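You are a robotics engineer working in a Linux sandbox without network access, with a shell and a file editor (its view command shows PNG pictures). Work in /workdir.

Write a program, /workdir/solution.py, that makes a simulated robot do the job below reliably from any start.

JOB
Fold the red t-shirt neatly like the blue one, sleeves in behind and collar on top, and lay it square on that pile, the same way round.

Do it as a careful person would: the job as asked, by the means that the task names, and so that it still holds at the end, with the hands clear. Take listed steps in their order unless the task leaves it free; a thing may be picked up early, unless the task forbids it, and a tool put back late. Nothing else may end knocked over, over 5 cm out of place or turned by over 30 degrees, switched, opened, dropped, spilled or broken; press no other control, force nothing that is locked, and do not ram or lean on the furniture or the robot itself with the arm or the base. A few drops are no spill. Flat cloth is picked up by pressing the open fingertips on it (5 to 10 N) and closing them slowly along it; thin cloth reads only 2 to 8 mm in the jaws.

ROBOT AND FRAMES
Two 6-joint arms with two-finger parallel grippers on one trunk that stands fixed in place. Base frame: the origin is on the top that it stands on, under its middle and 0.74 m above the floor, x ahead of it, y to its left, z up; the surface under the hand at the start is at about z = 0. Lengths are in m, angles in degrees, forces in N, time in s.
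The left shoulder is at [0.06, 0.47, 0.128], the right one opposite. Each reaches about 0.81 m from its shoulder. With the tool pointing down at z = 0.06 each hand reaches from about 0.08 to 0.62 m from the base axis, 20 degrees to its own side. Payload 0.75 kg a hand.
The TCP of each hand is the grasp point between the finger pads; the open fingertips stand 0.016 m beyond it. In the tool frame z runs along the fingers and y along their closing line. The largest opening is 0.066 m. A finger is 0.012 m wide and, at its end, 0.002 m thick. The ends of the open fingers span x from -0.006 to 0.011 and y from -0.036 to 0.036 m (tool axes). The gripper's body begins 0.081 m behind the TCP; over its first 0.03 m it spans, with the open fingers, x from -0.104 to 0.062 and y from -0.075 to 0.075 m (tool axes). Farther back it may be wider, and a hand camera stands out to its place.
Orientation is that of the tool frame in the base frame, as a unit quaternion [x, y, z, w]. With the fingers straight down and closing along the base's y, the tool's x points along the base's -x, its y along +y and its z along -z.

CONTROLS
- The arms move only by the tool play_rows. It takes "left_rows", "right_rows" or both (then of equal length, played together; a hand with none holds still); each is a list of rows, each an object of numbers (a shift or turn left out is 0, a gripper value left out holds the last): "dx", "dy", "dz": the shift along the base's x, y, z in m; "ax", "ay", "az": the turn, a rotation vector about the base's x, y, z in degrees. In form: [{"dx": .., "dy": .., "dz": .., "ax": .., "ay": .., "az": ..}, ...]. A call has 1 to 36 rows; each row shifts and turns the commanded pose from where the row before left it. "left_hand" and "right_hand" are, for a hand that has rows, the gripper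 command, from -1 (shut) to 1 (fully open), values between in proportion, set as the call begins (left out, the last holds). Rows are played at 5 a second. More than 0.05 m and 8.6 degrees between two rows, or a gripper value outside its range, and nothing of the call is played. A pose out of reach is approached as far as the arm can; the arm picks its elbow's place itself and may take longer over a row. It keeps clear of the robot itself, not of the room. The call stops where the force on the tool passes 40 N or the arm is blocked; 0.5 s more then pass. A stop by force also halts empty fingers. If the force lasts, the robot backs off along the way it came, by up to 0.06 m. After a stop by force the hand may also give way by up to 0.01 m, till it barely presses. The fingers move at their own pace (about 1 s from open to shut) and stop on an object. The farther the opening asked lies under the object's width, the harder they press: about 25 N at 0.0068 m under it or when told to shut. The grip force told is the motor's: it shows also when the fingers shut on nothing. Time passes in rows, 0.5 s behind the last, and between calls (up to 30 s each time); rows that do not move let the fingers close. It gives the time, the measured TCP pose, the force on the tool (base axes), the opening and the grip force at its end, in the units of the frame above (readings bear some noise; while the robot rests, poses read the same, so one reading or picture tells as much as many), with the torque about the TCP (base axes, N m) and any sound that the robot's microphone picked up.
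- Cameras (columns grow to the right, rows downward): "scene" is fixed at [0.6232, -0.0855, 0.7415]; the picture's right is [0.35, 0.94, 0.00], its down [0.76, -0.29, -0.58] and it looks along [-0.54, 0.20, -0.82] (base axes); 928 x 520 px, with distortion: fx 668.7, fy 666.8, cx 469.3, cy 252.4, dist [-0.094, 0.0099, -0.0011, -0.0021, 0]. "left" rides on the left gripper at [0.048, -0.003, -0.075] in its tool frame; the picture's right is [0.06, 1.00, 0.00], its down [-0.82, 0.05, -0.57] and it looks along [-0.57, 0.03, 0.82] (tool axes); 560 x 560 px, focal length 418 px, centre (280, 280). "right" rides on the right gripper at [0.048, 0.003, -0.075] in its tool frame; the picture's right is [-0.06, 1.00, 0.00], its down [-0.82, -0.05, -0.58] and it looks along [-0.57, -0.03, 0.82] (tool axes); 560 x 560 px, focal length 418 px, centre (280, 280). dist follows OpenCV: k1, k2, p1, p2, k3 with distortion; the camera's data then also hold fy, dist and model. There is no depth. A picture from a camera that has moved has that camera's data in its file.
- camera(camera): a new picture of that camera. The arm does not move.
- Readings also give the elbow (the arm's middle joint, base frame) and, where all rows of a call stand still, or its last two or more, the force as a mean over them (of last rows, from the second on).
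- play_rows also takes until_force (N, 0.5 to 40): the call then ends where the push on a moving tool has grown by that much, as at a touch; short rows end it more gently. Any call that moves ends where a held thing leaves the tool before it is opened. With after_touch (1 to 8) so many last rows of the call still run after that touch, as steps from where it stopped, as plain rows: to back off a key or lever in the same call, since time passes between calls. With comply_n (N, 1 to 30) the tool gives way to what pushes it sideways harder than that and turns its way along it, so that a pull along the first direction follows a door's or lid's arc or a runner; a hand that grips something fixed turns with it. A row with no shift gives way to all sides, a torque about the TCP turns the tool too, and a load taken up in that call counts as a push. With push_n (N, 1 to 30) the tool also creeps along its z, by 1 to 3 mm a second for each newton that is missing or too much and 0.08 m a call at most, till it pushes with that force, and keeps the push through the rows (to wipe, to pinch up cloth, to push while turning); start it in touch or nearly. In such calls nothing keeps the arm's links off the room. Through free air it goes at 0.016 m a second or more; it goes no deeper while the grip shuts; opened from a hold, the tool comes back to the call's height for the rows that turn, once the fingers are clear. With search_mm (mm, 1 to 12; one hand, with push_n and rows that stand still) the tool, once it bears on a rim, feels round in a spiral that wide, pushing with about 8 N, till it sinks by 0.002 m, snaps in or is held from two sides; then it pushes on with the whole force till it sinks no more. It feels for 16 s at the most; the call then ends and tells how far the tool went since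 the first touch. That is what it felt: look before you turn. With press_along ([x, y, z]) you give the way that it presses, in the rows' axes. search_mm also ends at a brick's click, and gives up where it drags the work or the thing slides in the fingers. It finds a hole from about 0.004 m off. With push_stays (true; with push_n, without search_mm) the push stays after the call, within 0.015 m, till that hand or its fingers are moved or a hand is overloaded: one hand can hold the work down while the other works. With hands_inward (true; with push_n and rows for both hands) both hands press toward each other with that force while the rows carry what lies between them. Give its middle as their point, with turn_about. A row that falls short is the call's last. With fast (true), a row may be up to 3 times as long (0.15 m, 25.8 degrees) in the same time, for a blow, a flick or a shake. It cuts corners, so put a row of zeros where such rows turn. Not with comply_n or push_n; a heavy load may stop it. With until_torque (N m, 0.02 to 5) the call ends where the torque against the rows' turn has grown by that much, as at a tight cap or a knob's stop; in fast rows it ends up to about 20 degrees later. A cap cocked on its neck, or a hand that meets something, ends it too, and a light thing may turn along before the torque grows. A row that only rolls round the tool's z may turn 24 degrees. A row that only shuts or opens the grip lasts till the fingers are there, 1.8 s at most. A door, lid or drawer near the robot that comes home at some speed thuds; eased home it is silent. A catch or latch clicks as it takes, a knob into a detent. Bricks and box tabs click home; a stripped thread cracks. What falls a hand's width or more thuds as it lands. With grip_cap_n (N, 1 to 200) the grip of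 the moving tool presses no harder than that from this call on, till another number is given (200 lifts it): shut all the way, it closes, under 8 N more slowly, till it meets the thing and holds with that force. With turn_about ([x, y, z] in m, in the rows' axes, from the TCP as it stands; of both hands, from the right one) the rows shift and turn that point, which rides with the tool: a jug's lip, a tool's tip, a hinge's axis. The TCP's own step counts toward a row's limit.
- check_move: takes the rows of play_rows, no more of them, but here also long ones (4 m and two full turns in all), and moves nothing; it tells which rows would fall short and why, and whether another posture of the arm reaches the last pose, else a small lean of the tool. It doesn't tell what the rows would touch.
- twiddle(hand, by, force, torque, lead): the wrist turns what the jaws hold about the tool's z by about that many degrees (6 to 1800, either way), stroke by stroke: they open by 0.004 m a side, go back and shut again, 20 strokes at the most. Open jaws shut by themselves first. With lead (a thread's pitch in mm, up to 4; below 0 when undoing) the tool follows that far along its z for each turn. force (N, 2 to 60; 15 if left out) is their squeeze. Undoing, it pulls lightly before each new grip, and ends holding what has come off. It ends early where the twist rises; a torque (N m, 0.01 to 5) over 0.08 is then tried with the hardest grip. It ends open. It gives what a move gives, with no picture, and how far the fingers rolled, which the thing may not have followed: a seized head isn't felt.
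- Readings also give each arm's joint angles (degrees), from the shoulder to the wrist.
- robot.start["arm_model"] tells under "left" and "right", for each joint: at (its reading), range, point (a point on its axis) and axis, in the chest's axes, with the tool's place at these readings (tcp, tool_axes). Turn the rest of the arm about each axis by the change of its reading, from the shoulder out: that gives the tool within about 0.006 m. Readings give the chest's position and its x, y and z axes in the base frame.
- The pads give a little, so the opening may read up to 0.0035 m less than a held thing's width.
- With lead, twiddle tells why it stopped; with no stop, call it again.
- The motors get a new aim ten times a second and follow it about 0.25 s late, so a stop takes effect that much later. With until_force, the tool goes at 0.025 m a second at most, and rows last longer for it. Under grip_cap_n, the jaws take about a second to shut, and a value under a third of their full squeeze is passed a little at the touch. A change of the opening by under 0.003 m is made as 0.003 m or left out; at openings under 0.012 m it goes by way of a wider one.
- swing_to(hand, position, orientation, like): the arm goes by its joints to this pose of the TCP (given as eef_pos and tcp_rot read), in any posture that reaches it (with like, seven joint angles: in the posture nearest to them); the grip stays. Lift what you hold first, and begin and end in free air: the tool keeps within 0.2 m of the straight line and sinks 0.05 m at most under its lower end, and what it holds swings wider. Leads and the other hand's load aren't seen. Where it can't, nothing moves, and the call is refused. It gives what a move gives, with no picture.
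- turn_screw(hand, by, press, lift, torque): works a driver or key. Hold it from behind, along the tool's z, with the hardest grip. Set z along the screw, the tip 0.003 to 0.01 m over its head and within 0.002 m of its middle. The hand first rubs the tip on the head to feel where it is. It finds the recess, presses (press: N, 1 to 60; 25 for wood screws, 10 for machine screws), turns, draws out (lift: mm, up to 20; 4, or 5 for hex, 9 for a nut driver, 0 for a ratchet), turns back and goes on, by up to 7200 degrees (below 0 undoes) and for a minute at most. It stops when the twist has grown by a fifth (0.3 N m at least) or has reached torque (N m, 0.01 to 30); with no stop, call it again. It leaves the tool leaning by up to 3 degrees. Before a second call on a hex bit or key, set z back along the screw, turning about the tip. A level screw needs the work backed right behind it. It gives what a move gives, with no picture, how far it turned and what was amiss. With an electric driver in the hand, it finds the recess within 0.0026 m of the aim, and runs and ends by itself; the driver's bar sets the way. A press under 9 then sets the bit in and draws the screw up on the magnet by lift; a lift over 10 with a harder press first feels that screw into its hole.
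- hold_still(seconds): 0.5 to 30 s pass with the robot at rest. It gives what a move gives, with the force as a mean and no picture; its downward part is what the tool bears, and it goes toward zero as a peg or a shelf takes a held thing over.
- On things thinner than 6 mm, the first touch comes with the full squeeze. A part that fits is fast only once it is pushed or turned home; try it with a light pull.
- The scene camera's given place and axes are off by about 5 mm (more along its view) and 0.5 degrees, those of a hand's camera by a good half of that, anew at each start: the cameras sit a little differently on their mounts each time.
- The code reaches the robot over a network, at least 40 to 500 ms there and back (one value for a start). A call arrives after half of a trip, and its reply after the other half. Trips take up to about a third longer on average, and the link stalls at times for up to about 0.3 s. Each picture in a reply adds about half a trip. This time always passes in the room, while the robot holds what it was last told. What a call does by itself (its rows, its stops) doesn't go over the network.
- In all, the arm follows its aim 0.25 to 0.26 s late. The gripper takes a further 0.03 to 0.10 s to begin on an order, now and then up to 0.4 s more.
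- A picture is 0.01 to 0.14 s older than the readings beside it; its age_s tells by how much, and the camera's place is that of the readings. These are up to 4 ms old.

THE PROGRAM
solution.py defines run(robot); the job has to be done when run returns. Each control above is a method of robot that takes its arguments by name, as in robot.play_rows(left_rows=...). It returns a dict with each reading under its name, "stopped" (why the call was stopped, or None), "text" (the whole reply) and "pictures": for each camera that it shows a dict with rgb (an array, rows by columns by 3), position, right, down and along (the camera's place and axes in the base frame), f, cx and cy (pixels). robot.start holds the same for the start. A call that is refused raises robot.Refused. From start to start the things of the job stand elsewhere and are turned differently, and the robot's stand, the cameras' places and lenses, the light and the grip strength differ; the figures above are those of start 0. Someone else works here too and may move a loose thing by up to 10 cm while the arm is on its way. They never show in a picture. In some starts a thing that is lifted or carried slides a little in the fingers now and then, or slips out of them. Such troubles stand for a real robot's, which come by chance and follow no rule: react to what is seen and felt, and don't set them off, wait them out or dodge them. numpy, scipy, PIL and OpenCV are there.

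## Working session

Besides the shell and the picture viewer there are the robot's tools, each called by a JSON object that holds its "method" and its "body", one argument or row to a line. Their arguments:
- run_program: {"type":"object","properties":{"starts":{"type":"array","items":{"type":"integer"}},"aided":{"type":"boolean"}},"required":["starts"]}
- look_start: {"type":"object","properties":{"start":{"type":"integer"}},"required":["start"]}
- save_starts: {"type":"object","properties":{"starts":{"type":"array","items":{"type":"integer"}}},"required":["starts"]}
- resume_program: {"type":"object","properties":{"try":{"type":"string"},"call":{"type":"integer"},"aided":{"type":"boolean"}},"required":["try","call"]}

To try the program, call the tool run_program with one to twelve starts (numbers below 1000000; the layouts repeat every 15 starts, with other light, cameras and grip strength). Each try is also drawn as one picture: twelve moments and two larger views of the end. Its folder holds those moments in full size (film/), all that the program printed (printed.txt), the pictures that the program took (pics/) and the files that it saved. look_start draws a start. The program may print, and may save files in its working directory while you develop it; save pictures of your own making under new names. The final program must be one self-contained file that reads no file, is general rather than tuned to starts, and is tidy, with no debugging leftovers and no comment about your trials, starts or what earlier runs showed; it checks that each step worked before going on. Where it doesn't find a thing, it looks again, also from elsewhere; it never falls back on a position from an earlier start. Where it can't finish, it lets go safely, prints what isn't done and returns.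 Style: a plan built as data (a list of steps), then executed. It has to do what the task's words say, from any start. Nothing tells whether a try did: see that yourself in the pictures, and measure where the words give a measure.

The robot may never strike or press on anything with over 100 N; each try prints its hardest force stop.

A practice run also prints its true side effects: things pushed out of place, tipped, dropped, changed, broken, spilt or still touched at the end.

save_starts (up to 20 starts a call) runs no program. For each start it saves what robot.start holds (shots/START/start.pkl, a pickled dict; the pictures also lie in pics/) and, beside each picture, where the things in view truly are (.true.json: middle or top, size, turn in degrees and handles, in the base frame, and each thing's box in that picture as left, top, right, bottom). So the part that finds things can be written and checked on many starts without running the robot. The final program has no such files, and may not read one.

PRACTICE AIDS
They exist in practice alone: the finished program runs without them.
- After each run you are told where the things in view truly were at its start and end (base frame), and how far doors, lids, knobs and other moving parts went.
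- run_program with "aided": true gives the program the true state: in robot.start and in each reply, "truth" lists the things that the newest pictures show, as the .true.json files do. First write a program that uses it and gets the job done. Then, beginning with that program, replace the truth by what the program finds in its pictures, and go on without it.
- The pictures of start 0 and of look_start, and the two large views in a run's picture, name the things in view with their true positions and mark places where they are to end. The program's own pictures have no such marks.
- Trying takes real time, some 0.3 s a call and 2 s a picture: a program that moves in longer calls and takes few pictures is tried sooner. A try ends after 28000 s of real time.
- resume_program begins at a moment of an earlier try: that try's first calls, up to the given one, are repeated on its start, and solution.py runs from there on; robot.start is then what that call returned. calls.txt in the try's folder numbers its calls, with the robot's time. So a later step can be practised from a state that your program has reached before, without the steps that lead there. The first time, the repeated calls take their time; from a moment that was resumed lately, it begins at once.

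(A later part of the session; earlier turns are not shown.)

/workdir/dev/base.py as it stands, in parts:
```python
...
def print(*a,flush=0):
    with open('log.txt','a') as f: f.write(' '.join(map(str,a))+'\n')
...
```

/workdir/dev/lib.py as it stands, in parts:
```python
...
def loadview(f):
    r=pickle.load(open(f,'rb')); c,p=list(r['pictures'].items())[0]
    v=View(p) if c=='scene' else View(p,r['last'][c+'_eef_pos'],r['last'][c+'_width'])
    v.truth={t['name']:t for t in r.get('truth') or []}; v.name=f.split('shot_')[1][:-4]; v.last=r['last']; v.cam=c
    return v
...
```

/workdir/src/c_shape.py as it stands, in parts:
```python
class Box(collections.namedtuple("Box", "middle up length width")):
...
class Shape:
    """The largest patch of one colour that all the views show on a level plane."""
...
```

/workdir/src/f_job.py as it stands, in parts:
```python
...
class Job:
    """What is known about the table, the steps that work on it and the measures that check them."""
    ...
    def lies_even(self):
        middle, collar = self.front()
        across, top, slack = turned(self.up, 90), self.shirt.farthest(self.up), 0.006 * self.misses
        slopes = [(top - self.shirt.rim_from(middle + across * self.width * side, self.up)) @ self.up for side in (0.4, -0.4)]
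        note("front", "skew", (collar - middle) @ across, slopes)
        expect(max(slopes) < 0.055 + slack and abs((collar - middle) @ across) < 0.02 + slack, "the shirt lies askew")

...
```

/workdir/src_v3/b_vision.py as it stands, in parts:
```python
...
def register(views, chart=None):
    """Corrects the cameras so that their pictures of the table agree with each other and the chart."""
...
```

```bash
cd /workdir && sed -n 1,250p src/f_job.py
```

```text
# ---------------------------------------------------------------- the job

SLEEVE_SPAN = 0.425     # between pinches at the two sleeve ends
NECK_WIDTH = 0.092
PILE_HEIGHT = 0.041
COLLAR_SHOWS = 0.52     # seam score from which a front neckline counts as seen
TOLERANCE = 0.025       # for the size and the edges of the folded shirt


class Eyes:
    """Finds patches of colour with the hand cameras, tied together by a chart of the table's grain."""

    def __init__(self, arms):
        self.arms = arms
        self.grain, self.cover = np.zeros((2, *TABLE.shape), np.float32)
        self.squint = collections.defaultdict(lambda: np.zeros(2))  # how far a camera looks beside its aim

    def views_of(self, target, hands):
        arms, charted = self.arms, self.cover.any()
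        arms.park([hand for hand in HANDS if hand not in hands])
        poses = {hand: view_pose(hand, target - self.squint[hand, len(hands)], len(hands) == 2) for hand in hands}
        arms.play([arms.raised(hands, 0.15), poses], step=0.07, turn=16, opening=WIDE_OPEN, fast=True)
        views = [arms.view(camera) for camera in (hands if charted else (*hands, "scene"))]
        for view, ties in zip(views, register(views, self.grain / np.maximum(self.cover, 1) if charted else None)):
            if ties >= 20:
                grain = view.grain() * (self.cover < 4)
                self.grain += grain
                self.cover += grain != 0
        for hand, view in zip(hands, views):
            self.squint[hand, len(hands)] = np.clip(self.squint[hand, len(hands)] + view.aim() - target, -0.08, 0.08)
        return views[:len(hands)]

    def find(self, colour, z, places, hands=HANDS):
        """Looks at the places in turn, and aims anew until all of the patch has been seen."""
        for target in places:
            views = []
            for _ in range(4):
                if len(hands) == 2:
                    target = np.clip(target, (0.2, -0.3), (0.5, 0.3))
                views += self.views_of(target, hands)
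                shape = Shape(views, colour, z)
                if shape.whole or not shape.found:
                    break
                hidden = shape.unseen[np.argmax(np.linalg.norm(shape.unseen - shape.middle, axis=1))]
                target = shape.middle + 0.4 * (hidden - shape.middle)
            if shape.found:
                return shape
        raise Missed(f"the {colour} shirt is not to be seen")


class Job:
    """What is known about the table, the steps that work on it and the measures that check them."""

    def __init__(self, robot):
        self.arms = Arms(robot)
        self.eyes = Eyes(self.arms)
        self.shirt = None                   # the red shape, until it is touched
        self.bench = np.array([0.34, 0.0])  # the middle of the free part of the table
        self.meeting = None                 # the place there to which the pile is fetched
        self.room = (-0.3, 0.3)             # how far that part goes along y
        self.whereabouts = self.bench       # where the red shirt should be
        self.up = X                         # from its hem to its collar
        self.folded_side = -X               # from its middle to the first side fold
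        self.width = None                   # of its body
        self.lies = "as found"              # how it was last put down in spreading it
        self.face_down = False
        self.pile = self.home = None        # the pile's box now, and before it was fetched
        self.pile_top = None                # the shape of the uppermost shirt on it
        self.seat = None                    # shift and turn of the pile under the red shirt
        self.misses = 0                     # how often the present step has been begun in vain

    # ------------------------------------------------------------ looking and measuring

    def look(self, z=0.005):
        if self.shirt is None:
            self.shirt = self.eyes.find("red", z, [self.whereabouts] + [self.bench + y * Y for y in (0, -0.3, 0.3)])
        elif self.shirt.z != z:
            self.shirt = Shape(self.shirt.views, "red", z)
        self.whereabouts = self.shirt.middle
        return self.shirt

    def look_at_pile(self, guess):
        hand = "left" if guess[1] > 0 else "right"
        places = [guess] + [np.array([0.4, y * SIDE[hand]]) for y in (0.3, 0.6, 0.1)]
        if self.seat:
            self.pile_top = top = self.eyes.find("red", PILE_HEIGHT + 0.015, places, [hand])
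            box = top.squared_box(self.pile.up)
            shift, turn = self.seat
            self.pile = self.pile._replace(middle=box.middle + turned(shift, heading(box.up)), up=turned(box.up, turn))
        else:
            self.pile_top = top = self.eyes.find("blue", PILE_HEIGHT - 0.01, places, [hand])
            expect(top.whole and top.area > 0.02, "the blue shirt is partly hidden", Missed)
            box = top.tightest_box(X)
            ups = [turned(box.up, angle) for angle in (0, 90, 180, 270)]
            self.pile = top.box(max(ups, key=lambda up: up @ self.pile.up if self.pile else top.collar(up, box.middle)[1]))
        note("pile", self.pile)

    def lane(self, y, right, left):
        """The y nearest to this one that keeps so far from the things on the right and on the left."""
        return np.clip(y, self.room[0] + right, self.room[1] - left)

    def hem(self):
        """The middle of the hem, the way up the shirt from there, and the body's width."""
        shirt = self.look()
        middle, down, uneven = shirt.edge(shirt.middle, -self.up, 0.09)
        sides = [shirt.edge(middle - down * 0.08, turned(down, angle), 0.05) for angle in (90, -90)]
        across = unit(sides[0][1] - sides[1][1])
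        width = (sides[0][0] - sides[1][0]) @ across
        note("hem", middle, down, uneven, width, [side[1:] for side in sides], shirt.area)
        square = all(abs(side[1] @ down) < 0.25 for side in sides) and max(uneven, sides[0][2], sides[1][2]) < 0.02
        expect(square and 1.5 < width / self.pile.width < 1.9, "the hem does not lie straight")
        return middle + turned(down, 90) * (((sides[0][0] + sides[1][0]) / 2 - middle) @ across), -down, width

    def front(self):
        """The middles of the hem and of the neckline of the shirt that lies open, front up."""
        middle, self.up, self.width = self.hem()
        collar, clarity = self.shirt.collar(self.up, middle)
        expect((self.shirt.farthest(self.up) - middle) @ self.up > 1.2 * self.width, "the top of the shirt is turned in")
        self.face_down = clarity < COLLAR_SHOWS
        note("clarity", clarity)
        expect(not self.face_down, "the front of the collar does not show")
        return middle, collar

    def lies_even(self):
        middle, collar = self.front()
        across, top, slack = turned(self.up, 90), self.shirt.farthest(self.up), 0.006 * self.misses
        slopes = [(top - self.shirt.rim_from(middle + across * self.width * side, self.up)) @ self.up for side in (0.4, -0.4)]
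        note("front", "skew", (collar - middle) @ across, slopes)
        expect(max(slopes) < 0.055 + slack and abs((collar - middle) @ across) < 0.02 + slack, "the shirt lies askew")

    def first_fold(self):
        """The middle of the folded edge, the way across the shirt from there, and how far off the neck lies."""
        shirt, half = self.look(), self.pile.width / 2
        edge, outward, uneven = shirt.edge(shirt.tightest_box(X).middle, self.folded_side, 0.12)
        self.up = turned(outward, 90) * np.sign(turned(outward, 90) @ self.up)
        seam, beyond, _ = shirt.edge(edge - self.up * 0.1 - outward * 0.1, -outward, 0.06)
        waist = (edge - seam) @ outward - self.width / 2
        neck = (edge - shirt.farthest(self.up - 0.25 * outward)) @ outward - NECK_WIDTH / 2
        note("side1", edge, outward, uneven, "waist", waist, "neck", neck, "taper", beyond @ self.up)
        expect(uneven < 0.025 and abs(beyond @ self.up) < 0.25 and abs(waist - half) < 0.022, "the first side fold is crooked")
        return edge, -outward, neck if abs(neck - waist) < 0.02 else waist

    def neat(self, box, fill):
        """Checks that the folded shirt is as wide as the pile and fills its box."""
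        note("neat", box.middle, heading(box.up), box[2:], "fill", self.shirt.area / box.length / box.width)
        expect(abs(box.width - self.pile.width) < TOLERANCE, "the folded shirt is not as wide as the pile")
        expect(self.shirt.area > fill * box.length * box.width, "the folded shirt is not square")
        return box

    def strip(self):
        return self.neat(self.look(0.01).tightest_box(self.up), 0.8)

    def packet(self, floor=0.0):
        shirt = self.look(floor + 0.015)
        box = self.neat(shirt.squared_box(self.up), 0.78)
        self.up = box.up
        expect(abs(box.length - self.pile.length) < TOLERANCE, "the folded shirt is not as long as the pile")
        return box

    def room_made(self):
        middle, up, _, _ = self.packet()
        gap = self.shirt.farthest(-X)[0] - self.meeting[0] - self.pile.length / 2
        expect(gap > 0.02 and abs(middle[1] - self.meeting[1]) < 0.04 and abs(heading(up)) < 12 + 6 * self.misses, "the shirt is in the pile's way")

    def pile_in_line(self):
        expect(abs(self.pile.middle[0] - self.meeting[0]) < 0.032, "the pile would run into the shirt")

    def pile_near(self):
        expect(all(abs(self.pile.middle - self.meeting) < (0.028, 0.04)), "the pile is not within reach")

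    def on_pile(self):
        box, pile = self.packet(PILE_HEIGHT), self.pile
        square, blue = self.shirt.box(pile.up), Shape(self.shirt.views, "blue", PILE_HEIGHT)
        beside = turned(square.middle - pile.middle, -heading(pile.up))
        collar, clarity = self.shirt.collar(box.up, box.middle)
        bare = box.beyond(blue.outline)
        note("laid", beside, heading(box.up) - heading(pile.up), square[2:], "collar", (collar - box.middle) @ turned(box.up, 90), clarity, "bare", bare.min(), bare.max())
        expect(clarity > 0.8 * COLLAR_SHOWS and abs((collar - box.middle) @ turned(box.up, 90)) < TOLERANCE, "the collar is not in the middle")
        expect(max(abs(beside) + abs(np.subtract(square[2:], pile[2:])) / 2) < TOLERANCE, "the shirt is not square on the pile")
        expect(not bare.min() < TOLERANCE < bare.max(), "the pile is not under the shirt")
        self.seat = turned(pile.middle - box.middle, -heading(box.up)), heading(pile.up) - heading(box.up)
        self.pile_top = self.shirt

    def pile_home(self):
        if self.home:
            note("home", self.pile.middle - self.home.middle, heading(self.pile.up) - heading(self.home.up))
            expect(np.linalg.norm(self.pile.middle - self.home.middle) < 0.01 + 0.005 * self.misses, "the pile is not in its place")
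        self.home = None

    # ------------------------------------------------------------ handling

    def inset(self, depth):
        """How far inside an edge to pinch: deeper after each miss."""
        return depth + 0.003 * min(self.misses, 3)

    def approach(self, shape, poses, opening):
        self.arms.hover(poses, opening)
        if self.misses < 2:
            expect(not any(shape.has_moved(self.arms.view(hand)) for hand in poses), "something has been moved", Missed)

    def take(self, grasps, opening, push=6):
        shirt, self.shirt = self.shirt, None
        self.approach(shirt, grasps, opening)
        self.arms.press(grasps, push)
        self.arms.play([self.arms.moved(grasps)], opening=0)
        if not all(map(self.arms.holds, grasps)):
            self.arms.let_go(grasps, 0 * X, opening)
            raise Missed("a pinch caught no cloth")

    def carry(self, grasps, legs, ahead, opening=0.036, release=0.02, push=6, step=0.04):
        """Pinches with both hands, takes them along the legs' stations and lets go."""
        self.take(grasps, opening, push)
        note(VAR.get("peek") == TAG[0] and [self.arms.view(c) for c in HANDS] and "" or "")
        for leg in legs:
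            self.arms.play([kept_apart(at.poses(grasps)) for at in leg], step=step, pause=2 if leg[-1].z > 0.2 else 0)
            expect(all(map(self.arms.holds, HANDS)), "the cloth slipped out")
            note(VAR.get("peek") == TAG[0] and [self.arms.view(c) for c in (*HANDS, "scene")] and "" or "")
        self.arms.let_go(HANDS, ahead, release)

    def fold_over(self, spots, goals, ahead, thickness, opening, inward):
        """Takes two spots of an edge over the shirt and lays them down at their goals."""
        legs = [[Swing(goals, angle, 0.004 + thickness * angle / 180, tilt) for angle, tilt in leg]
                for leg in (((25, 0), (50, 0), (80, 0)), ((110, 10), (135, 20), (160, 25), (180, 25)))]
        self.carry(choose_grasps(spots, legs, inward, ahead), legs, ahead, opening, step=0.032)

    def slide(self, middle, apart, goal, spin, opening):
        """Presses on the shirt to both sides of its middle and slides that to the goal, turned by spin."""
        route = [{} for _ in range(2 + int(abs(spin) / 25))]
        for hand, arm in between_hands(apart, -apart).items():
            yaw = heading(goal + turned(arm, spin) - SHOULDER[hand][:2]) - spin
            for part, poses in zip(np.linspace(0, 1, len(route)), route):
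                poses[hand] = pinch_pose(hand, middle + (goal - middle) * part + turned(arm, spin * part), yaw + spin * part)
        route = [kept_apart(poses) for poses in route]
        shirt, self.shirt = self.shirt, None
        self.approach(shirt, route[0], opening)
        self.arms.rub(route, 4)
        self.up, self.whereabouts = turned(self.up, spin), goal

    def trail(self, hand):
        """Lets the shirt hang from one hand and draws it out on the free table."""
        self.arms.park([other for other in HANDS if other != hand])
        side, y, here = SIDE[hand], self.bench[1], self.arms.pose(hand)
        if self.home:
            places = [(0.54, self.lane(-0.05, 0.16, 0.24), z) for z in (0.4, 0.06)]
        else:
            places = [(0.55, y + side * 0.15, 0.51), (0.23, y - side * 0.11, 0.07), (0.18, y - side * 0.15, 0.015)]
        route = [np.r_[place, here[3], 0, 0] for place in [(*here[:2], 0.3), (0.42, y + side * 0.15, 0.54)] + places]
        self.whereabouts = np.mean(places, axis=0)[:2]
        self.arms.play([{hand: pose} for pose in route], step=0.04)
        self.arms.let_go([hand], 0 * X, 0.04)
```

```bash
cd /workdir && sed -n 250,480p src/f_job.py; cat src/g_plan.py
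```

```text
        self.arms.let_go([hand], 0 * X, 0.04)

    def draw_out(self, spot, floor=0.0):
        hand = "left" if spot[1] + self.bench[1] > 0 else "right"
        self.arms.park([other for other in HANDS if other != hand])
        self.take({hand: pinch_pose(hand, spot, heading(spot - SHOULDER[hand][:2]), floor=floor)}, 0.032)
        self.trail(hand)

    def free_hands(self):
        """Lays down what the hands still hold and lifts them."""
        holding = sorted(filter(self.arms.holds, HANDS), key=lambda hand: -SIDE[hand] * self.bench[1])[:1]
        others = [hand for hand in HANDS if hand not in holding]
        self.arms.play([self.arms.moved(others)], opening=WIDE_OPEN)
        self.arms.play([self.arms.raised(others, 0.15)])
        for hand in holding:
            self.trail(hand)

    def push_pile(self, goal, up):
        """Slides the pile by its lowest shirt toward a goal, as far as one hand can with its fingertips leading."""
        pile = self.pile
        quarter = round(heading(turned(goal - pile.middle, -heading(pile.up))) / 90)
        ahead, behind = turned(pile.up, 90 * quarter), (pile.length, pile.width)[quarter % 2] / 2 + 0.014
        travel, aside = turned(goal - pile.middle, -heading(ahead))
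        course = turned((1, np.clip(1.15 * aside / travel, -0.4, 0.4)), heading(ahead))
        spin = np.clip(wrap(heading(up) - heading(pile.up)), -100 * travel, 100 * travel)

        def stroke(hand):
            yaw = heading(ahead) if quarter % 2 else yaws_for(hand, pile.middle - ahead * behind, heading(ahead) + 90)[0]
            with contextlib.suppress(Trouble):
                for part in np.linspace(0, 1, 2 + int(travel / 0.07)):
                    spot = pile.middle + course * travel * part - turned(course * behind + ahead * 0.02 * (part == 0), spin * part)
                    pose = pinch_pose(hand, spot, yaw + spin * part, 12 * (way(yaw) @ ahead), leeway=0)
                    expect(pose[4:] @ ahead > -4, "the fingertips would not lead")
                    yield {hand: pose}

        route = max((list(stroke(hand)) for hand in sorted(HANDS, key=lambda hand: -SIDE[hand] * goal[1])), key=len)
        expect(len(route) > 1, "no hand gets behind the pile")
        hands = list(route[0])
        self.arms.park([hand for hand in HANDS if hand not in hands])
        with contextlib.suppress(Trouble):
            self.approach(self.pile_top, route[0], WIDE_OPEN)
            self.arms.skim(route, VAR.get("skim", 0.011))
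        reached = self.arms.pose(*hands)[:2] + course * behind
        self.arms.play([self.arms.moved(hands, -ahead * 0.02, 0.012), self.arms.moved(hands, -ahead * 0.03, 0.1)])
        self.look_at_pile(reached)

    # ------------------------------------------------------------ steps

    def survey(self):
        first = [self.arms.view(camera, picture) for camera, picture in self.arms.robot.start["pictures"].items()]
        red = max((Shape([view], "red", 0.02) for view in first), key=lambda shape: shape.area)
        self.shirt, self.whereabouts = None, red.middle if red.found else self.bench
        views = self.look().views
        blue = max((Shape([view], "blue", PILE_HEIGHT) for view in views), key=lambda shape: shape.area)
        self.look_at_pile(blue.middle if blue.found else np.array([0.4, -0.4]))
        bare = np.any([np.any(view.from_above(("wood", "red")), axis=0) for view in views + self.pile_top.views], axis=0)
        things = TABLE.xy[morph(~bare, cv2.MORPH_OPEN, 4) & (abs(TABLE.xy[..., 0] - 0.36) < 0.17)][:, 1]
        y = self.shirt.middle[1]
        self.room = things[things < y - 0.1].max(initial=-0.6), things[things > y + 0.1].min(initial=0.6)
        self.bench = np.array([0.34, self.lane(-0.05 if self.room[0] < -0.26 else 0.05, 0.25, 0.255)])
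        self.meeting = np.array([0.295, self.lane(np.sign(self.pile.middle[1]) * 0.1, 0.18, 0.24)])

    def room_to_work(self):
        note("room", self.room, self.bench)
        expect(self.room[1] - self.room[0] > SLEEVE_SPAN, "there is no room to spread the shirt")

    def clear_bench(self):
        """After a setback: takes the shirt off the fetched pile and pushes that back."""
        if self.home:
            self.seat = None
            shirt = self.look(PILE_HEIGHT)
            cells = TABLE.xy[morph(shirt.mask, cv2.MORPH_ERODE, 6)]
            beyond = self.pile.beyond(cells)
            if beyond.min() < 0:
                self.draw_out(cells[beyond.argmin()], PILE_HEIGHT)
            self.look_at_pile(self.pile.middle)
            self.shirt = None
            self.return_pile()

    def stretch_out(self, spots, span):
        """Lifts the shirt by two spots, draws them so far apart and lays it out."""
        spin, y = spin_to(spots, X), self.bench[1]
        lift = [Station(sum(spots.values()) / 2, 0.11, inward=24),
                Station((0.45, y), 0.32, spin, span=max(0.29, span_of(spots) - 0.01), inward=30),
                Station((0.5, y), 0.31, spin, span=span, inward=30)]
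        lay = [Station((x, y), z, spin, span=span - 0.003, inward=30) for x, z in ((0.48, 0.266), (0.28, 0.066), (0.21, 0.016))]
        self.carry(choose_grasps(spots, [lift, lay], 24), [lift, lay], 0 * X, opening=0.045, release=0.04)
        self.whereabouts = self.bench

    def spread(self):
        """Stretches the shirt between the sleeve ends that stick out, or else works toward them tip by tip."""
        shirt = self.look(0.008)
        self.up, self.face_down = -X, True
        rim = shirt.outline
        if self.lies == "as found":
            lines = rim[:, None] - rim
            tips = rim[list(np.unravel_index(np.argmax(np.linalg.norm(lines, axis=2) + 0.15 * lines[..., 1]), lines.shape[:2]))]
        else:
            reach = np.min([np.linalg.norm(rim - SHOULDER[hand][:2], axis=1) for hand in HANDS], axis=0)
            far = rim[np.argmax(rim[:, 0] - 5 * np.maximum(reach - 0.69, 0))]
            tips = far, shirt.farthest_from(far)
        first, second = (shirt.inside_tip(tip, self.inset(0.015 if self.lies == "as found" else 0.009)) for tip in tips)
        spots = between_hands(first, second)
        span = span_of(spots)
        note("tips", self.lies, span, shirt.area)
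        if self.lies == "as found" or self.lies == "stretched" and shirt.area > VAR.get("triangle", 0.062):
            self.stretch_out(spots, SLEEVE_SPAN)
            self.lies = "stretched"
        elif self.lies == "drawn by a tip" and span > 0.36:
            self.stretch_out(spots, min(span + 0.03, max(span, SLEEVE_SPAN)))
            self.lies = "stretched"
        else:
            self.draw_out(first)
            self.lies = "drawn out" if self.lies == "anyhow" else "drawn by a tip"

    def lay_flat(self):
        """Hangs the shirt from its hem corners and lays it out, turned over if it lies face down."""
        middle, up, _ = self.hem()
        self.lies = "anyhow"
        y, across = self.bench[1], turned(up, 90)
        spots = between_hands(*(self.shirt.rim_from(middle + up * 0.016, side) - side * 0.015 - up * VAR.get("out0", 0.005) for side in (across, -across)))
        spin, span = spin_to(spots, X), span_of(spots) - VAR.get("slack0", 0.002)
        back = np.sign(up[0]) * (-1 if self.face_down else 1)
        lift = [Station(middle + up * 0.03, 0.065), Station((0.345 - np.sign(up[0]) * 0.015, y), 0.255, span=span)]
        lift += [Station((0.345 + back * out, y), 0.385, spin, span=span) for out in (0.11, 0.205)]
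        lay = [Station((0.345 + back * out, y), z, spin, max(back, 0) * tilt * X, span)
               for out, z, tilt in ((0.172, 0.348, 0), (-0.13, 0.055, 20), (-0.187, 0.008, 30))]
        self.carry(choose_grasps(spots, [lift, lay], 12), [lift, lay], -back * X, opening=VAR.get("op0", 0.048))
        self.up, self.face_down, self.whereabouts = back * X, False, self.bench

    def fold_first_side(self):
        """Hangs the shirt from one fold line, turns it crosswise and lays it face down with that side on top."""
        middle, collar = self.front()
        up = unit(collar - middle)
        hands = HANDS if self.bench[1] > 0 else HANDS[::-1]
        side = turned(up, -90 * SIDE[hands[0]] * np.sign(up[0]))
        inside = (middle + collar) / 2 + side * (self.pile.width / 2 + VAR.get("wide1", 0.0))
        high, low = (self.shirt.rim_from(inside, end) - end * self.inset(VAR.get("in1", 0.026)) for end in (up, -up))
        spots = dict(zip(hands, (high, low)))
        spin = spin_to(spots, X)
        ahead = -X * np.sign(turned(side, spin)[0])
        start, centre = (low + high) / 2, np.array([0.35, self.lane(0.02 * SIDE[hands[0]], 0.22, 0.27)])
        end = centre + ahead * 0.125
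        lift = [Station(start - side * 0.02, 0.065), Station((start + centre * X) / 2, 0.285),
                Station(centre * (1, 0.5), 0.38, spin * 0.3), Station(centre, 0.38, spin * 0.65),
                Station(centre - ahead * 0.11, 0.38, spin), Station(end - ahead * 0.33, 0.372, spin)]
        lay = [Station(end - ahead * 0.32, 0.32, spin), Station(end - ahead * 0.06, 0.055, spin, -15 * ahead),
               Station(end - ahead * 0.01, 0.009, spin, -VAR.get("tilt1", 30) * ahead)]
        legs = [[at._replace(span=span_of(spots) + VAR.get("taut1", 0.008)) for at in leg] for leg in (lift, lay)]
        self.carry(choose_grasps(spots, legs, 0), legs, ahead * 0.7, VAR.get("op1", 0.05), push=VAR.get("push1", 6))
        self.up, self.folded_side, self.whereabouts = turned(up, spin), ahead, centre

    def fold_second_side(self):
        """Folds the other side over by its hem corner and the end of its sleeve."""
        edge, out, neck = self.first_fold()
        corner, cuff = (self.shirt.inside_tip(self.shirt.farthest(out + lean * self.up), self.inset(0.018)) for lean in (-1, 0.4))
        hinge = edge @ out + neck + self.pile.width / 2 + VAR.get("wide2", 0.017)
        spots = between_hands(corner, cuff)
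        goals = between_hands(corner - 2 * out * max(corner @ out - hinge + VAR.get("taper", 0.012), VAR.get("least", 0.033)), cuff - 2 * out * (cuff @ out - hinge))
        self.fold_over(spots, goals, -out, 0.006, 0.036, 6)
        self.whereabouts = edge + out * neck

    def turn_lengthwise(self):
        """Turns the strip on the table till its collar points to the robot."""
        middle, self.up, length, _ = self.strip()
        goal = np.array([0.32, self.lane(0.0, 0.18, 0.23)])
        self.slide(middle, self.up * (length / 2 - 0.05), goal, wrap(180 - heading(self.up)), WIDE_OPEN)

    def spots_at_end(self, box, end, depth, inset):
        """Two spots so deep inside one end of the folded shirt and so far from its sides."""
        inside = box.middle + end * (box.length / 2 - 0.06)
        left, right = (self.shirt.edge(inside, turned(end, angle), 0.03)[0] for angle in (90, -90))
        half = turned(end, 90) * max(np.linalg.norm(left - right) / 2 - inset, 0.056)
        pair = [(left + right) / 2 + side for side in (half, -half)]
        out = np.mean([(self.shirt.rim_from(spot, end) - spot) @ end for spot in pair]) - self.inset(depth)
        return between_hands(*(spot + end * out for spot in pair))

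    def fold_across(self):
        """Folds the shoulders over on to the hem."""
        middle, down, length, _ = box = self.strip()
        spots = self.spots_at_end(box, down, VAR.get("deep3", 0.018), VAR.get("inset3", 0.022))
        landing = self.spots_at_end(box, -down, VAR.get("land", 0.032), 0.03)
        shift = (sum(landing.values()) - sum(spots.values())) / 2
        self.fold_over(spots, {hand: spot + shift for hand, spot in spots.items()}, -down * VAR.get("wipe3", 0.4), 0.012, VAR.get("op3", 0.046), 0)
        self.up, self.whereabouts = -down, middle - down * length / 4

    def slide_aside(self):
        """Slides the folded shirt beyond the place where the pile is to stand."""
        middle, up, length, _ = self.packet()
        goal = self.meeting + X * (self.pile.length / 2 + 0.055 + length / 2)
        self.slide(middle, 0.05 * turned(up, 90), goal, -heading(up), 0.02)

    def line_up_pile(self):
        """Brings the pile so near the robot that it will pass the folded shirt."""
        self.look_at_pile(self.pile.middle)
        self.home = self.home or self.pile
        beside = np.sign(self.pile.middle[1] - self.meeting[1]) * (self.pile.width + 0.035)
        self.push_pile(self.meeting + (0.01, beside), X)

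    def fetch_pile(self):
        self.push_pile(self.meeting, X)

    def lay_on_pile(self):
        """Lifts the folded edge and draws the shirt up on to the pile by it."""
        self.shirt = None
        box, pile = self.packet(), self.pile
        spots = self.spots_at_end(box, -box.up, VAR.get("deep", 0.011), VAR.get("inset", 0.024))
        start, spin = sum(spots.values()) / 2, spin_to(spots, pile.up)
        end = pile.middle - pile.up * (box.length / 2 - VAR.get("gather", 0.022))

        def station(place, z, spin, tilt):
            return Station(place, PILE_HEIGHT + z, spin, tilt * pile.up, span_of(spots) - VAR.get("slack", 0.002), None)

        high = VAR.get("high", 0.09)
        top = station(0.6 * start + 0.4 * end, high, spin, 20)
        legs = [[station(start - pile.up * 0.005, -0.01, 0, 0)], [station(start - pile.up * 0.02, 0.025, 0.3 * spin, 5)], [top], [top],
                [station(end + pile.up * 0.08, 0.08, spin, 20)], [station(end + pile.up * 0.04, 0.045, spin, 20)], [station(end, 0.015, spin, 20)]]
        self.carry(choose_grasps(spots, legs, 0), legs, -pile.up, VAR.get("op4", 0.04), push=8, step=0.02, release=0.025)
        self.up, self.whereabouts = pile.up, pile.middle

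    def return_pile(self):
        """Pushes the pile home; on a long way it halts short of there, to aim anew."""
        way_home = self.home.middle[1] - self.pile.middle[1]
        short = 0.12 * np.sign(way_home) if abs(way_home) > 0.2 else 0.0
        with contextlib.suppress(Trouble):
            self.push_pile(self.home.middle - short * Y, self.home.up)
# ---------------------------------------------------------------- the plan
# A step whose check fails is done again up to "repeats" times; any other setback
# leads back to clearing the bench and spreading the shirt anew.

Step = collections.namedtuple("Step", "goal action check repeats")
PLAN = [
    Step("find the shirt and the pile", Job.survey, Job.room_to_work, 3),
    Step("clear the bench", Job.clear_bench, Job.pile_home, 5),
    Step("spread the shirt", Job.spread, Job.hem, 0),
    Step("lay it flat, front up", Job.lay_flat, Job.front, 4),
    Step("fold one side and sleeve behind", Job.fold_first_side, Job.first_fold, 0),
    Step("fold the other side and sleeve behind", Job.fold_second_side, Job.strip, 0),
    Step("turn the shirt lengthwise", Job.turn_lengthwise, Job.strip, 0),
    Step("fold the lower half behind", Job.fold_across, Job.packet, 0),
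    Step("make room for the pile", Job.slide_aside, Job.room_made, 2),
    Step("line the pile up", Job.line_up_pile, Job.pile_in_line, 4),
    Step("slide the pile to where both hands reach it", Job.fetch_pile, Job.pile_near, 5),
    Step("lay the shirt on the pile", Job.lay_on_pile, Job.on_pile, 0),
    Step("slide the pile back to its place", Job.return_pile, Job.pile_home, 6),
]
RESTART = 1
MOST_MISSES = 6
PATIENCE = 1500  # s of the robot's time after which the job is not begun anew


def run(robot):
    job, done = Job(robot), 0
    setbacks = (Trouble, robot.Refused)
    while done < len(PLAN):
        step, acted = PLAN[done], False
        note(TAG.__setitem__(0, step.action.__name__.replace("_", "")) or "begin")
        try:
            step.action(job)
            acted = True
            step.check(job)
            done, job.misses = done + 1, 0
        except setbacks as setback:
            note("SETBACK", setback, "")
            with contextlib.suppress(*setbacks):
                job.free_hands()
            job.misses += 1
            harmless = isinstance(setback, Missed) and not acted
            if job.misses <= (MOST_MISSES if harmless else step.repeats * acted):
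                continue
            if job.arms.reading["t"] > VAR.get("patience", PATIENCE) or done in (0, RESTART, len(PLAN) - 1):
                print(f"Stopped, as {setback}. Not done: " + "; ".join(step.goal for step in PLAN[done:]) + ".")
                break
            done, job.misses = RESTART, 0
            if not acted:
                job.lies = "anyhow"
    with contextlib.suppress(*setbacks):
        job.arms.park(HANDS)
```

```bash
cd /workdir && cat dev/exp.py; echo ------; cat dev/build.py; echo -----; cat dev/res.py; echo ----; cat dev/sum.py; echo ----; cat dev/top.py
```

```text
TABLE_OF_VARS = {'all': dict(wall=2900, lax=1, peek=1),
 16: dict(land=.022), 17: dict(least=.04), 18: dict(arch=.85), 19: dict(high=.06), 21: dict(land=.022, arch=.85), 22: dict(least=.04), 23: dict(high=.1), 25: dict(deep3=.024, op3=.052, land=.036), 26: dict(), 27: dict(), 29: dict(arch=.85, land=.022)}
_expect = expect
def expect(c, complaint, kind=Trouble):
    if not c and VAR.get('lax') and complaint.startswith(('the first side', 'the folded shirt', 'the collar is', 'the shirt is not square')): return note('LAX', complaint)
    _expect(c, complaint, kind)
------
import glob,sys,pickle,re,numpy as np
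parts=[open(f).read() for f in sorted(glob.glob('/workdir/src/*.py'))]
if len(sys.argv)>1:
    K={tuple(float(x) for x in np.round(pickle.load(open(f,'rb'))['left_eef_pos'],4)):int(f.split('/')[-2]) for f in glob.glob('/workdir/shots/*/start.pkl')}
    parts+=[open('/workdir/dev/hook.py').read(),'KEYS='+repr(K)+'\n']+[open('/workdir/dev/'+f).read() for f in sys.argv[1:]]
s='\n\n'.join(parts)
if len(sys.argv)==1:
    s=re.sub(r'(?m)^ *note\(.*\n','',s); s=re.sub(r'VAR\.get\("\w+", ([^()]*)\)',r'\1',s); assert 'VAR' not in s and 'note(' not in s
compile(s,'s','exec'); open('/workdir/solution.py','w').write(s)
-----
TABLE_OF_VARS = {'all': dict(wall=900, patience=0, peek='foldfirstside', taut1=.014)}
PLAN[:] = [PLAN[0], PLAN[4]]
----
import glob,sys,re
run=int(sys.argv[1]); keys=sys.argv[2].split(',')
for D in sorted(glob.glob(f'/workdir/runs/{run:03d}_*')):
    if len(sys.argv)>3 and D.split('start')[1] not in sys.argv[3].split(','): continue
    L=open(D+'/log.txt').read().split('\n'); print('==',D.split('start')[1],re.sub(r"'wall': \d+,? ?|'",'',L[0][L[0].index('{'):]))
    last=None
    for l in L:
        w=l.split()
        if len(w)>2 and w[1]=='clearbench' and last and 'all' not in keys: break
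        if len(w)>2 and w[2] in keys:
            t=re.sub(r'\s+',' ',' '.join(w[2:])).replace('0.','.')
            if t!=last: print('  ',w[1][:7],t[:150])
            last=t
----
# top.py cols size half  RUN:start:tag ...   (tag[@k]: registered top view, k-th occurrence (default first, * all); =pattern: raw picture; ~pattern raw crop round shirt)
from lib import *
cols,size,half=int(sys.argv[1]),int(sys.argv[2]),float(sys.argv[3])
ims=[];lab=[]
def pick(L,k):
    if k=='*': return L
    if '_' in k: a,b=k.split('_'); return L[int(a):int(b)]
    return L[int(k):][:1]
for it in sys.argv[4:]:
  run,ss,tags=it.split(':')
  for s in (ss.split(',') if ss else [d.split('start')[1] for d in sorted(glob.glob(f'/workdir/runs/{int(run):03d}_*'))]):
   D=glob.glob(f'/workdir/runs/{int(run):03d}_*start{s}')[0]
   for tag in tags.split(','):
    tag,k=(tag+'@0').split('@')[:2]
    if tag[0] in '=~':
        for f in pick(sorted(glob.glob(f'{D}/shot_*{tag[1:]}*.pkl')),k):
            v=loadview(f); im=v.rgb
            if tag[0]=='~':
                n,l,st,ce=cv2.connectedComponentsWithStats(morph(v.red,cv2.MORPH_CLOSE,15).astype(np.uint8))
                if n>1:
                    j=1+st[1:,4].argmax(); h=min(260,max(st[j,2:4])//2+30); c=np.clip(st[j,:2]+st[j,2:4]//2,h,np.array(im.shape[1::-1])-h); im=im[c[1]-h:c[1]+h,c[0]-h:c[0]+h]
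            if v.axes[1][2]>.3: im=im[::-1,::-1]
            ims.append(cv2.resize(im,(size,size),interpolation=cv2.INTER_AREA if len(im)>size else cv2.INTER_CUBIC)[::-1,::-1]); lab.append(f'{s} {v.name}')
        continue
    G=[]
    for f in sorted(glob.glob(f'{D}/shot_*_left_{tag}.pkl')):
        g=glob.glob(f'{D}/shot_%03d_right_{tag}.pkl'%(int(f.split('shot_')[1].split('_')[0])+1))
        if g: G.append([f]+g)
    for fs in pick(G,k):
        w=[loadview(f) for f in fs]; register(w); T=w[-1].truth.get('red merino t-shirt'); z=.055 if 'pile' in tag and k!='0' else .008
        S=Shape(w,'red',z); B=S.tightest_box(X); c=B[0]; g=Grid(c-half,c+half,2*half/size)
        A=[v.from_above(('rgb','clear'),g,z) for v in w]
        im=np.ascontiguousarray(sum(a*m[...,None] for a,m in A)/np.maximum(1,sum(m*1. for a,m in A))[...,None])
        if T:
            for q,col in zip(T['own_corners']+[T['neck']],[(0,255,0)]*2+[(0,255,255)]*2+[(255,255,0)]): dot(im,g,q,col)
        for x in np.arange(0,.7,.05):
            for y in np.arange(-.8,.5,.05): dot(im,g,(x,y),(255,255,255),0)
        ims.append(im); lab.append(f'{s} {tag[:7]} {w[0].name[:3]} %.3fx%.3f'%B[2:]+(' z%.3f'%T['top_z'] if T else ''))
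show(ims,cols,lab)
```

```bash
cd /workdir && grep -n lies_even src/*.py src_v3/*.py; python3 dev/sum.py 14 front,clarity | head -60; cat dev/hook.py; cat dev/ed.py; ls runs/014_start15 | head -20; grep -n "lay it flat" runs/014_start15/*.py src_v3/g_plan.py src_v1/g_plan.py
```

```text
src/f_job.py:124:    def lies_even(self):
== 15 {lax: 1, peek: 1}
   layflat clarity .657
   foldfir clarity .655
== 16 {lax: 1, peek: 1, land: 0.022}
   layflat clarity .779
   foldfir clarity .786
== 17 {lax: 1, peek: 1, least: 0.04}
   layflat clarity .743
   foldfir clarity .741
== 18 {lax: 1, peek: 1, arch: 0.85}
   layflat clarity .788
   foldfir clarity .800
== 19 {lax: 1, peek: 1, high: 0.06}
   layflat clarity .705
   foldfir clarity .710
== 21 {lax: 1, peek: 1, land: 0.022, arch: 0.85}
   layflat clarity .791
   foldfir clarity .795
== 22 {lax: 1, peek: 1, least: 0.04}
   layflat clarity .787
   foldfir clarity .788
== 23 {lax: 1, peek: 1, high: 0.1}
   layflat clarity .787
== 25 {lax: 1, peek: 1, deep3: 0.024, op3: 0.052, land: 0.036}
   layflat clarity .793
   foldfir clarity .787
== 26 {lax: 1, peek: 1}
   layflat clarity .590
   foldfir clarity .592
== 27 {lax: 1, peek: 1}
   layflat clarity .719
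   foldfir clarity .720
== 29 {lax: 1, peek: 1, arch: 0.85, land: 0.022}
   layflat clarity .756
   foldfir clarity .761
# ---- development hook
import pickle, time, traceback, collections
VAR = {}
TAG = ['start']; T0 = time.time()
np.set_printoptions(precision=3, suppress=True, linewidth=200, legacy='1.25')
def _f(a):
    if isinstance(a, (float, np.floating)): return '%.3f' % a
    if isinstance(a, (list, tuple)): return '(' + ' '.join(map(_f, a)) + ')'
    return str(a)
def note(*a):
    if a == ('',) * len(a) if all(isinstance(x, str) for x in a) else False: return
    with open('log.txt', 'a') as f: f.write('[%d] %s ' % (time.time() - T0, TAG[0]) + ' '.join(map(_f, a)) + '\n')
class Spy:
    def __init__(s, r):
        s.r = r; s.start = r.start; s.Refused = r.Refused; s.last = r.start; s.n = 0; s.truth = {}; s.keep(r.start)
    def keep(s, r):
        for t in r.get('truth') or []: s.truth[t['name']] = t
    def play_rows(s, **k):
        if time.time() - T0 > VAR.get('wall', 1e9): raise Enough
        s.n += 1; before = s.last; r = s.last = s.r.play_rows(**k)
        o = []
        for h in HANDS:
            if h + '_rows' in k:
                g = np.array(before[h + '_eef_pos']) + np.sum([[x['dx'], x['dy'], x['dz']] for x in k[h + '_rows']], 0)
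                p = as_pose(h, np.array(r[h + '_eef_pos']), Rotation.from_quat(r[h + '_tcp_rot']))
                o += [h[0], p[:3], p[3:].round().astype(int), 'e', ((r[h + '_eef_pos'] - g) * 1000).round().astype(int), 'F', np.round(r[h + '_force']).astype(int), 'w%.1f' % (1000 * r[h + '_width'])]
        note('#%d t%.0f' % (s.n, r['t']), *o, r['stopped'] or '', *[l for l in r['text'].split('\n') if 'reach' in l or 'sound' in l])
        return r
    def camera(s, camera):
        s.n += 1; r = s.r.camera(camera=camera); s.keep(r)
        near = camera != 'scene' and s.last[camera + '_eef_pos'][2] < .3
        pickle.dump(dict(r, last={k: v for k, v in s.last.items() if k != 'pictures'}), open(f'shot_{s.n:03d}_{camera}_{"near" * bool(near)}{TAG[0]}.pkl', 'wb'))
        if camera == 'right' and not near and s.truth: note('#%d truth' % s.n, {k: v for k, v in s.truth.get('red merino t-shirt', {}).items() if k not in ('name', 'box', 'centre')})
        if camera == 'right' and not near and s.truth and 'pile' in TAG[0]: note('slabs', [(np.array(t['centre'][:2]), t.get('yaw')) for n, t in s.truth.items() if n.startswith('folded')])
        return r
_run = run
def run(robot):
    key = tuple(np.round(robot.start['left_eef_pos'], 4)); s = KEYS.get(key)
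    VAR.update(TABLE_OF_VARS.get('all', {})); VAR.update(TABLE_OF_VARS.get(s, {})); note('start', s, VAR)
    spy = Spy(robot)
    try: _run(spy)
    except Enough: print('enough')
    except Exception as e: note('CRASH', traceback.format_exc()); print('CRASH', repr(e)[:100])
    TAG[0] = 'end'; spy.camera('scene')
class Enough(BaseException): pass
def sub(f,a,b):
    f=F.get(f,f); s=open(f).read(); assert s.count(a)==1,(f,a,s.count(a)); open(f,'w').write(s.replace(a,b))
def between(f,a,b,new):
    f=F.get(f,f); s=open(f).read(); i=s.index(a); j=s.index(b,i) if b else len(s); open(f,'w').write(s[:i]+new+s[j:])
import glob
F={f.split('/')[-1][0]:f for f in glob.glob('/workdir/src/*.py')}
calls.txt
film
film.png
log.txt
pics
printed.txt
shot_002_left_survey.pkl
shot_003_right_survey.pkl
shot_004_scene_survey.pkl
shot_007_right_survey.pkl
shot_010_left_nearspread.pkl
shot_011_right_nearspread.pkl
shot_016_scene_spread.pkl
shot_018_scene_spread.pkl
shot_020_scene_spread.pkl
shot_024_left_spread.pkl
shot_025_right_spread.pkl
shot_028_left_nearlayflat.pkl
shot_029_right_nearlayflat.pkl
shot_034_scene_layflat.pkl
runs/014_start15/solution.py:1099:    Step("lay it flat, front up", Job.lay_flat, Job.front, 4),
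src_v3/g_plan.py:10:    Step("lay it flat, front up", Job.lay_flat, Job.front, 4),
src_v1/g_plan.py:10:    Step("lay it flat, front up", Job.lay_flat, Job.front, 4),
```

```bash
cd /workdir/dev && cat lib.py | head -60; ls; cat cross.py
```

```text
import glob,pickle,sys,time,json
for _f in sorted(glob.glob('/workdir/src/*.py')): exec(compile(open(_f).read(),_f,'exec'))
np.set_printoptions(precision=3,suppress=True,linewidth=170)
def loadview(f):
    r=pickle.load(open(f,'rb')); c,p=list(r['pictures'].items())[0]
    v=View(p) if c=='scene' else View(p,r['last'][c+'_eef_pos'],r['last'][c+'_width'])
    v.truth={t['name']:t for t in r.get('truth') or []}; v.name=f.split('shot_')[1][:-4]; v.last=r['last']; v.cam=c
    return v
def startviews(s):
    S=pickle.load(open(f'/workdir/shots/{s}/start.pkl','rb'))
    return {c:View(p) if c=='scene' else View(p,S[c+'_eef_pos'],S[c+'_width']) for c,p in S['pictures'].items()}
def show(ims,cols,labels=None,flip=True,scale=1):
    o=[]
    for k,i in enumerate(ims):
        i=np.clip(i,0,255).astype(np.uint8)
        if i.ndim==2: i=np.dstack([i]*3)
        i=np.ascontiguousarray(i[::-1,::-1] if flip else i)
        if scale!=1: i=cv2.resize(i,None,fx=scale,fy=scale,interpolation=cv2.INTER_AREA if scale<1 else cv2.INTER_CUBIC)
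        if labels: cv2.putText(i,labels[k],(3,13),0,.45,(255,255,255),1)
        o.append(i)
    while len(o)%cols: o.append(o[0]*0)
    cv2.imwrite('/workdir/pics/m.png',np.vstack([np.hstack(o[i:i+cols]) for i in range(0,len(o),cols)])[...,::-1])
def dot(im,g,xy,col=(0,255,0),r=2):
    p=(np.array(xy)[:2]-g.low)/g.cell; cv2.circle(im,(int(round(p[1])),int(round(p[0]))),r,col,-1)
def note(*a): pass
base.py
base0.py
build.py
col.py
cross.py
ed.py
exp.py
exp2.py
fake.py
hook.py
land.py
lib.py
mont.py
pinches.py
pw.py
raw.py
res.py
steps.py
strips.py
sum.py
t1.py
t2.py
t3.py
t4.py
t5.py
t6.py
top.py
vis0.py
import re,glob,sys,ast,numpy as np
np.set_printoptions(precision=0,suppress=True)
def truths(L,tag): return [ast.literal_eval(l[l.index('{'):]) for l in L if f'] {tag} #' in l and 'truth' in l]
def rows(L,tag):
    return [{h:(np.array(p.split(),float),np.array(a.split(),float),float(w)) for h,p,a,w in re.findall(r' ([lr]) \[([^\]]*)\] \[([^\]]*)\] e \[[^\]]*\] F \[[^\]]*\] w([-\d.]+)',l)} for l in L if f'] {tag} #' in l and 'truth' not in l]
def neat(L,tag): return [np.array(re.search(r'\[([^\]]*)\]',l[l.index('neat'):]).group(1).split(),float) for l in L if f'] {tag} neat' in l]
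if __name__=='__main__':
  for D in sorted(glob.glob('/workdir/runs/%03d_*'%int(sys.argv[1]))):
    L=open(D+'/log.txt').read().split('\n')
    try:
        a=truths(L,'turnlengthwise')[0]; b=truths(L,'foldacross')[0]; R=[r for r in rows(L,'foldacross') if len(r)==2 and r['l'][2]<15]
    except IndexError: continue
    mid=lambda r:(r['l'][0]+r['r'][0])[:2]/2; hem=lambda t:np.mean(t['own_corners'][:2],0)[0]; far=lambda t:np.sort(np.array(t['corners'])[:,0])[2:].mean()
    c=truths(L,'layonpile'); c=c[-1] if c else b
    print(D[-2:],'chart-true',1000*(neat(L,'turnlengthwise')[1]-np.mean(a['corners'],0)[:2]),'depth %d  release-hem %d  neck-release %d  hemmoved %d  neck-hem %d -> %d  travel %d'%tuple(1000*np.array([mid(R[0])[0]-a['neck'][0],mid(R[-1])[0]-hem(a),b['neck'][0]-mid(R[-1])[0],hem(b)-hem(a),b['neck'][0]-hem(b),c['neck'][0]-hem(c),mid(R[-1])[0]-mid(R[0])[0]])),'len %d'%(1000*(hem(a)-a['neck'][0])),'w',R[-1]['l'][2],R[-1]['r'][2])
```

```bash
cd /workdir/dev && cat > even.py <<'E'
from lib import *
VAR={}
import lib
def note(*a): print('   ',*a) if a[0] in('front',) else None
lib.note=note; lib.VAR=VAR
for D in sorted(glob.glob('/workdir/runs/%03d_*'%int(sys.argv[1]))):
  for f in sorted(glob.glob(f'{D}/shot_*_left_layflat.pkl')):
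    g=glob.glob(f'{D}/shot_%03d_right_layflat.pkl'%(int(f.split('shot_')[1].split('_')[0])+1))
    if not g: continue
    w=[loadview(x) for x in [f]+g]; register(w)
    j=Job.__new__(Job); j.shirt=Shape(w,'red',.005); j.up=X; j.misses=0; j.pile=Box(X,X,.19,.172); j.whereabouts=X
    print(D[-2:],end='')
    try: j.lies_even()
    except Trouble as e: print('    !!',e)
E
python3 even.py 14; python3 even.py 13; python3 top.py 6 320 .27 14::layflat,foldfirstside
```

```text
15    front skew 0.0036704478810096848 [np.float64(0.055399027337713985), np.float64(0.034399027337755975)]
    !! the shirt lies askew
16    front skew -0.005993147665536284 [np.float64(0.03950196034398736), np.float64(0.030501960344005336)]
17    front skew 0.005455642141874643 [np.float64(0.036007557223035135), np.float64(0.03500755722303721)]
18    front skew -0.005080518272865375 [np.float64(0.03671442461438686), np.float64(0.03571442461438889)]
19    front skew 0.0018450673899896432 [np.float64(0.03886418158776079), np.float64(0.030864181587776856)]
21    front skew -0.013097214696046963 [np.float64(0.03651349690203608), np.float64(0.033513496902042056)]
22    front skew -0.015145268967039322 [np.float64(0.03730358177339208), np.float64(0.032303581773402076)]
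23    front skew -0.007084974245692448 [np.float64(0.03494157777714145), np.float64(0.030941577777149405)]
25    front skew 0.0014658831093184777 [np.float64(0.04610964195660077), np.float64(0.035109641956622695)]
26    front skew -0.015562309817690525 [np.float64(0.03965605749570437), np.float64(0.026656057495730346)]
26    front skew -0.006366699688629264 [np.float64(0.029332229554426804), np.float64(0.03133222955442289)]
27    front skew -0.0065475093891764384 [np.float64(0.0499312545548907), np.float64(0.030931254554928688)]
29    front skew -0.006741561899769201 [np.float64(0.03628831425544415), np.float64(0.030288314255456132)]
15    front skew -0.015093408900443998 [np.float64(0.040841526325856005), np.float64(0.024841526325888055)]
16    front skew -0.013347092515912554 [np.float64(0.039491533075337384), np.float64(0.02749153307536134)]
17    front skew 0.001185960173838472 [np.float64(0.03741869816363973), np.float64(0.03641869816364174)]
18    front skew 0.001730028151053326 [np.float64(0.0418492193601289), np.float64(0.034849219360142944)]
19    front skew -0.0036597954362298105 [np.float64(0.04063106591362801), np.float64(0.041631065913626024)]
21    front skew -0.008938318086239416 [np.float64(0.03708413236732521), np.float64(0.03208413236733526)]
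22    front skew -0.013569496800573748 [np.float64(0.03408041076912381), np.float64(0.03008041076913185)]
23    front skew -0.0017835050208479292 [np.float64(0.036577140084444695), np.float64(0.03357714008445073)]
25    front skew 0.006634459831304513 [np.float64(0.037029216273426445), np.float64(0.03102921627343848)]
26    front skew -0.007246165064843201 [np.float64(0.0393046410259466), np.float64(0.02830464102596864)]
27    front skew -0.018883247838702922 [np.float64(0.07757628132158613), np.float64(0.024576281321691894)]
    !! the shirt lies askew
27    front skew -0.015659637912106908 [np.float64(0.04841655839227031), np.float64(0.026416558392314365)]
29    front skew -0.010571891251477322 [np.float64(0.035583309938539635), np.float64(0.029583309938551627)]
```

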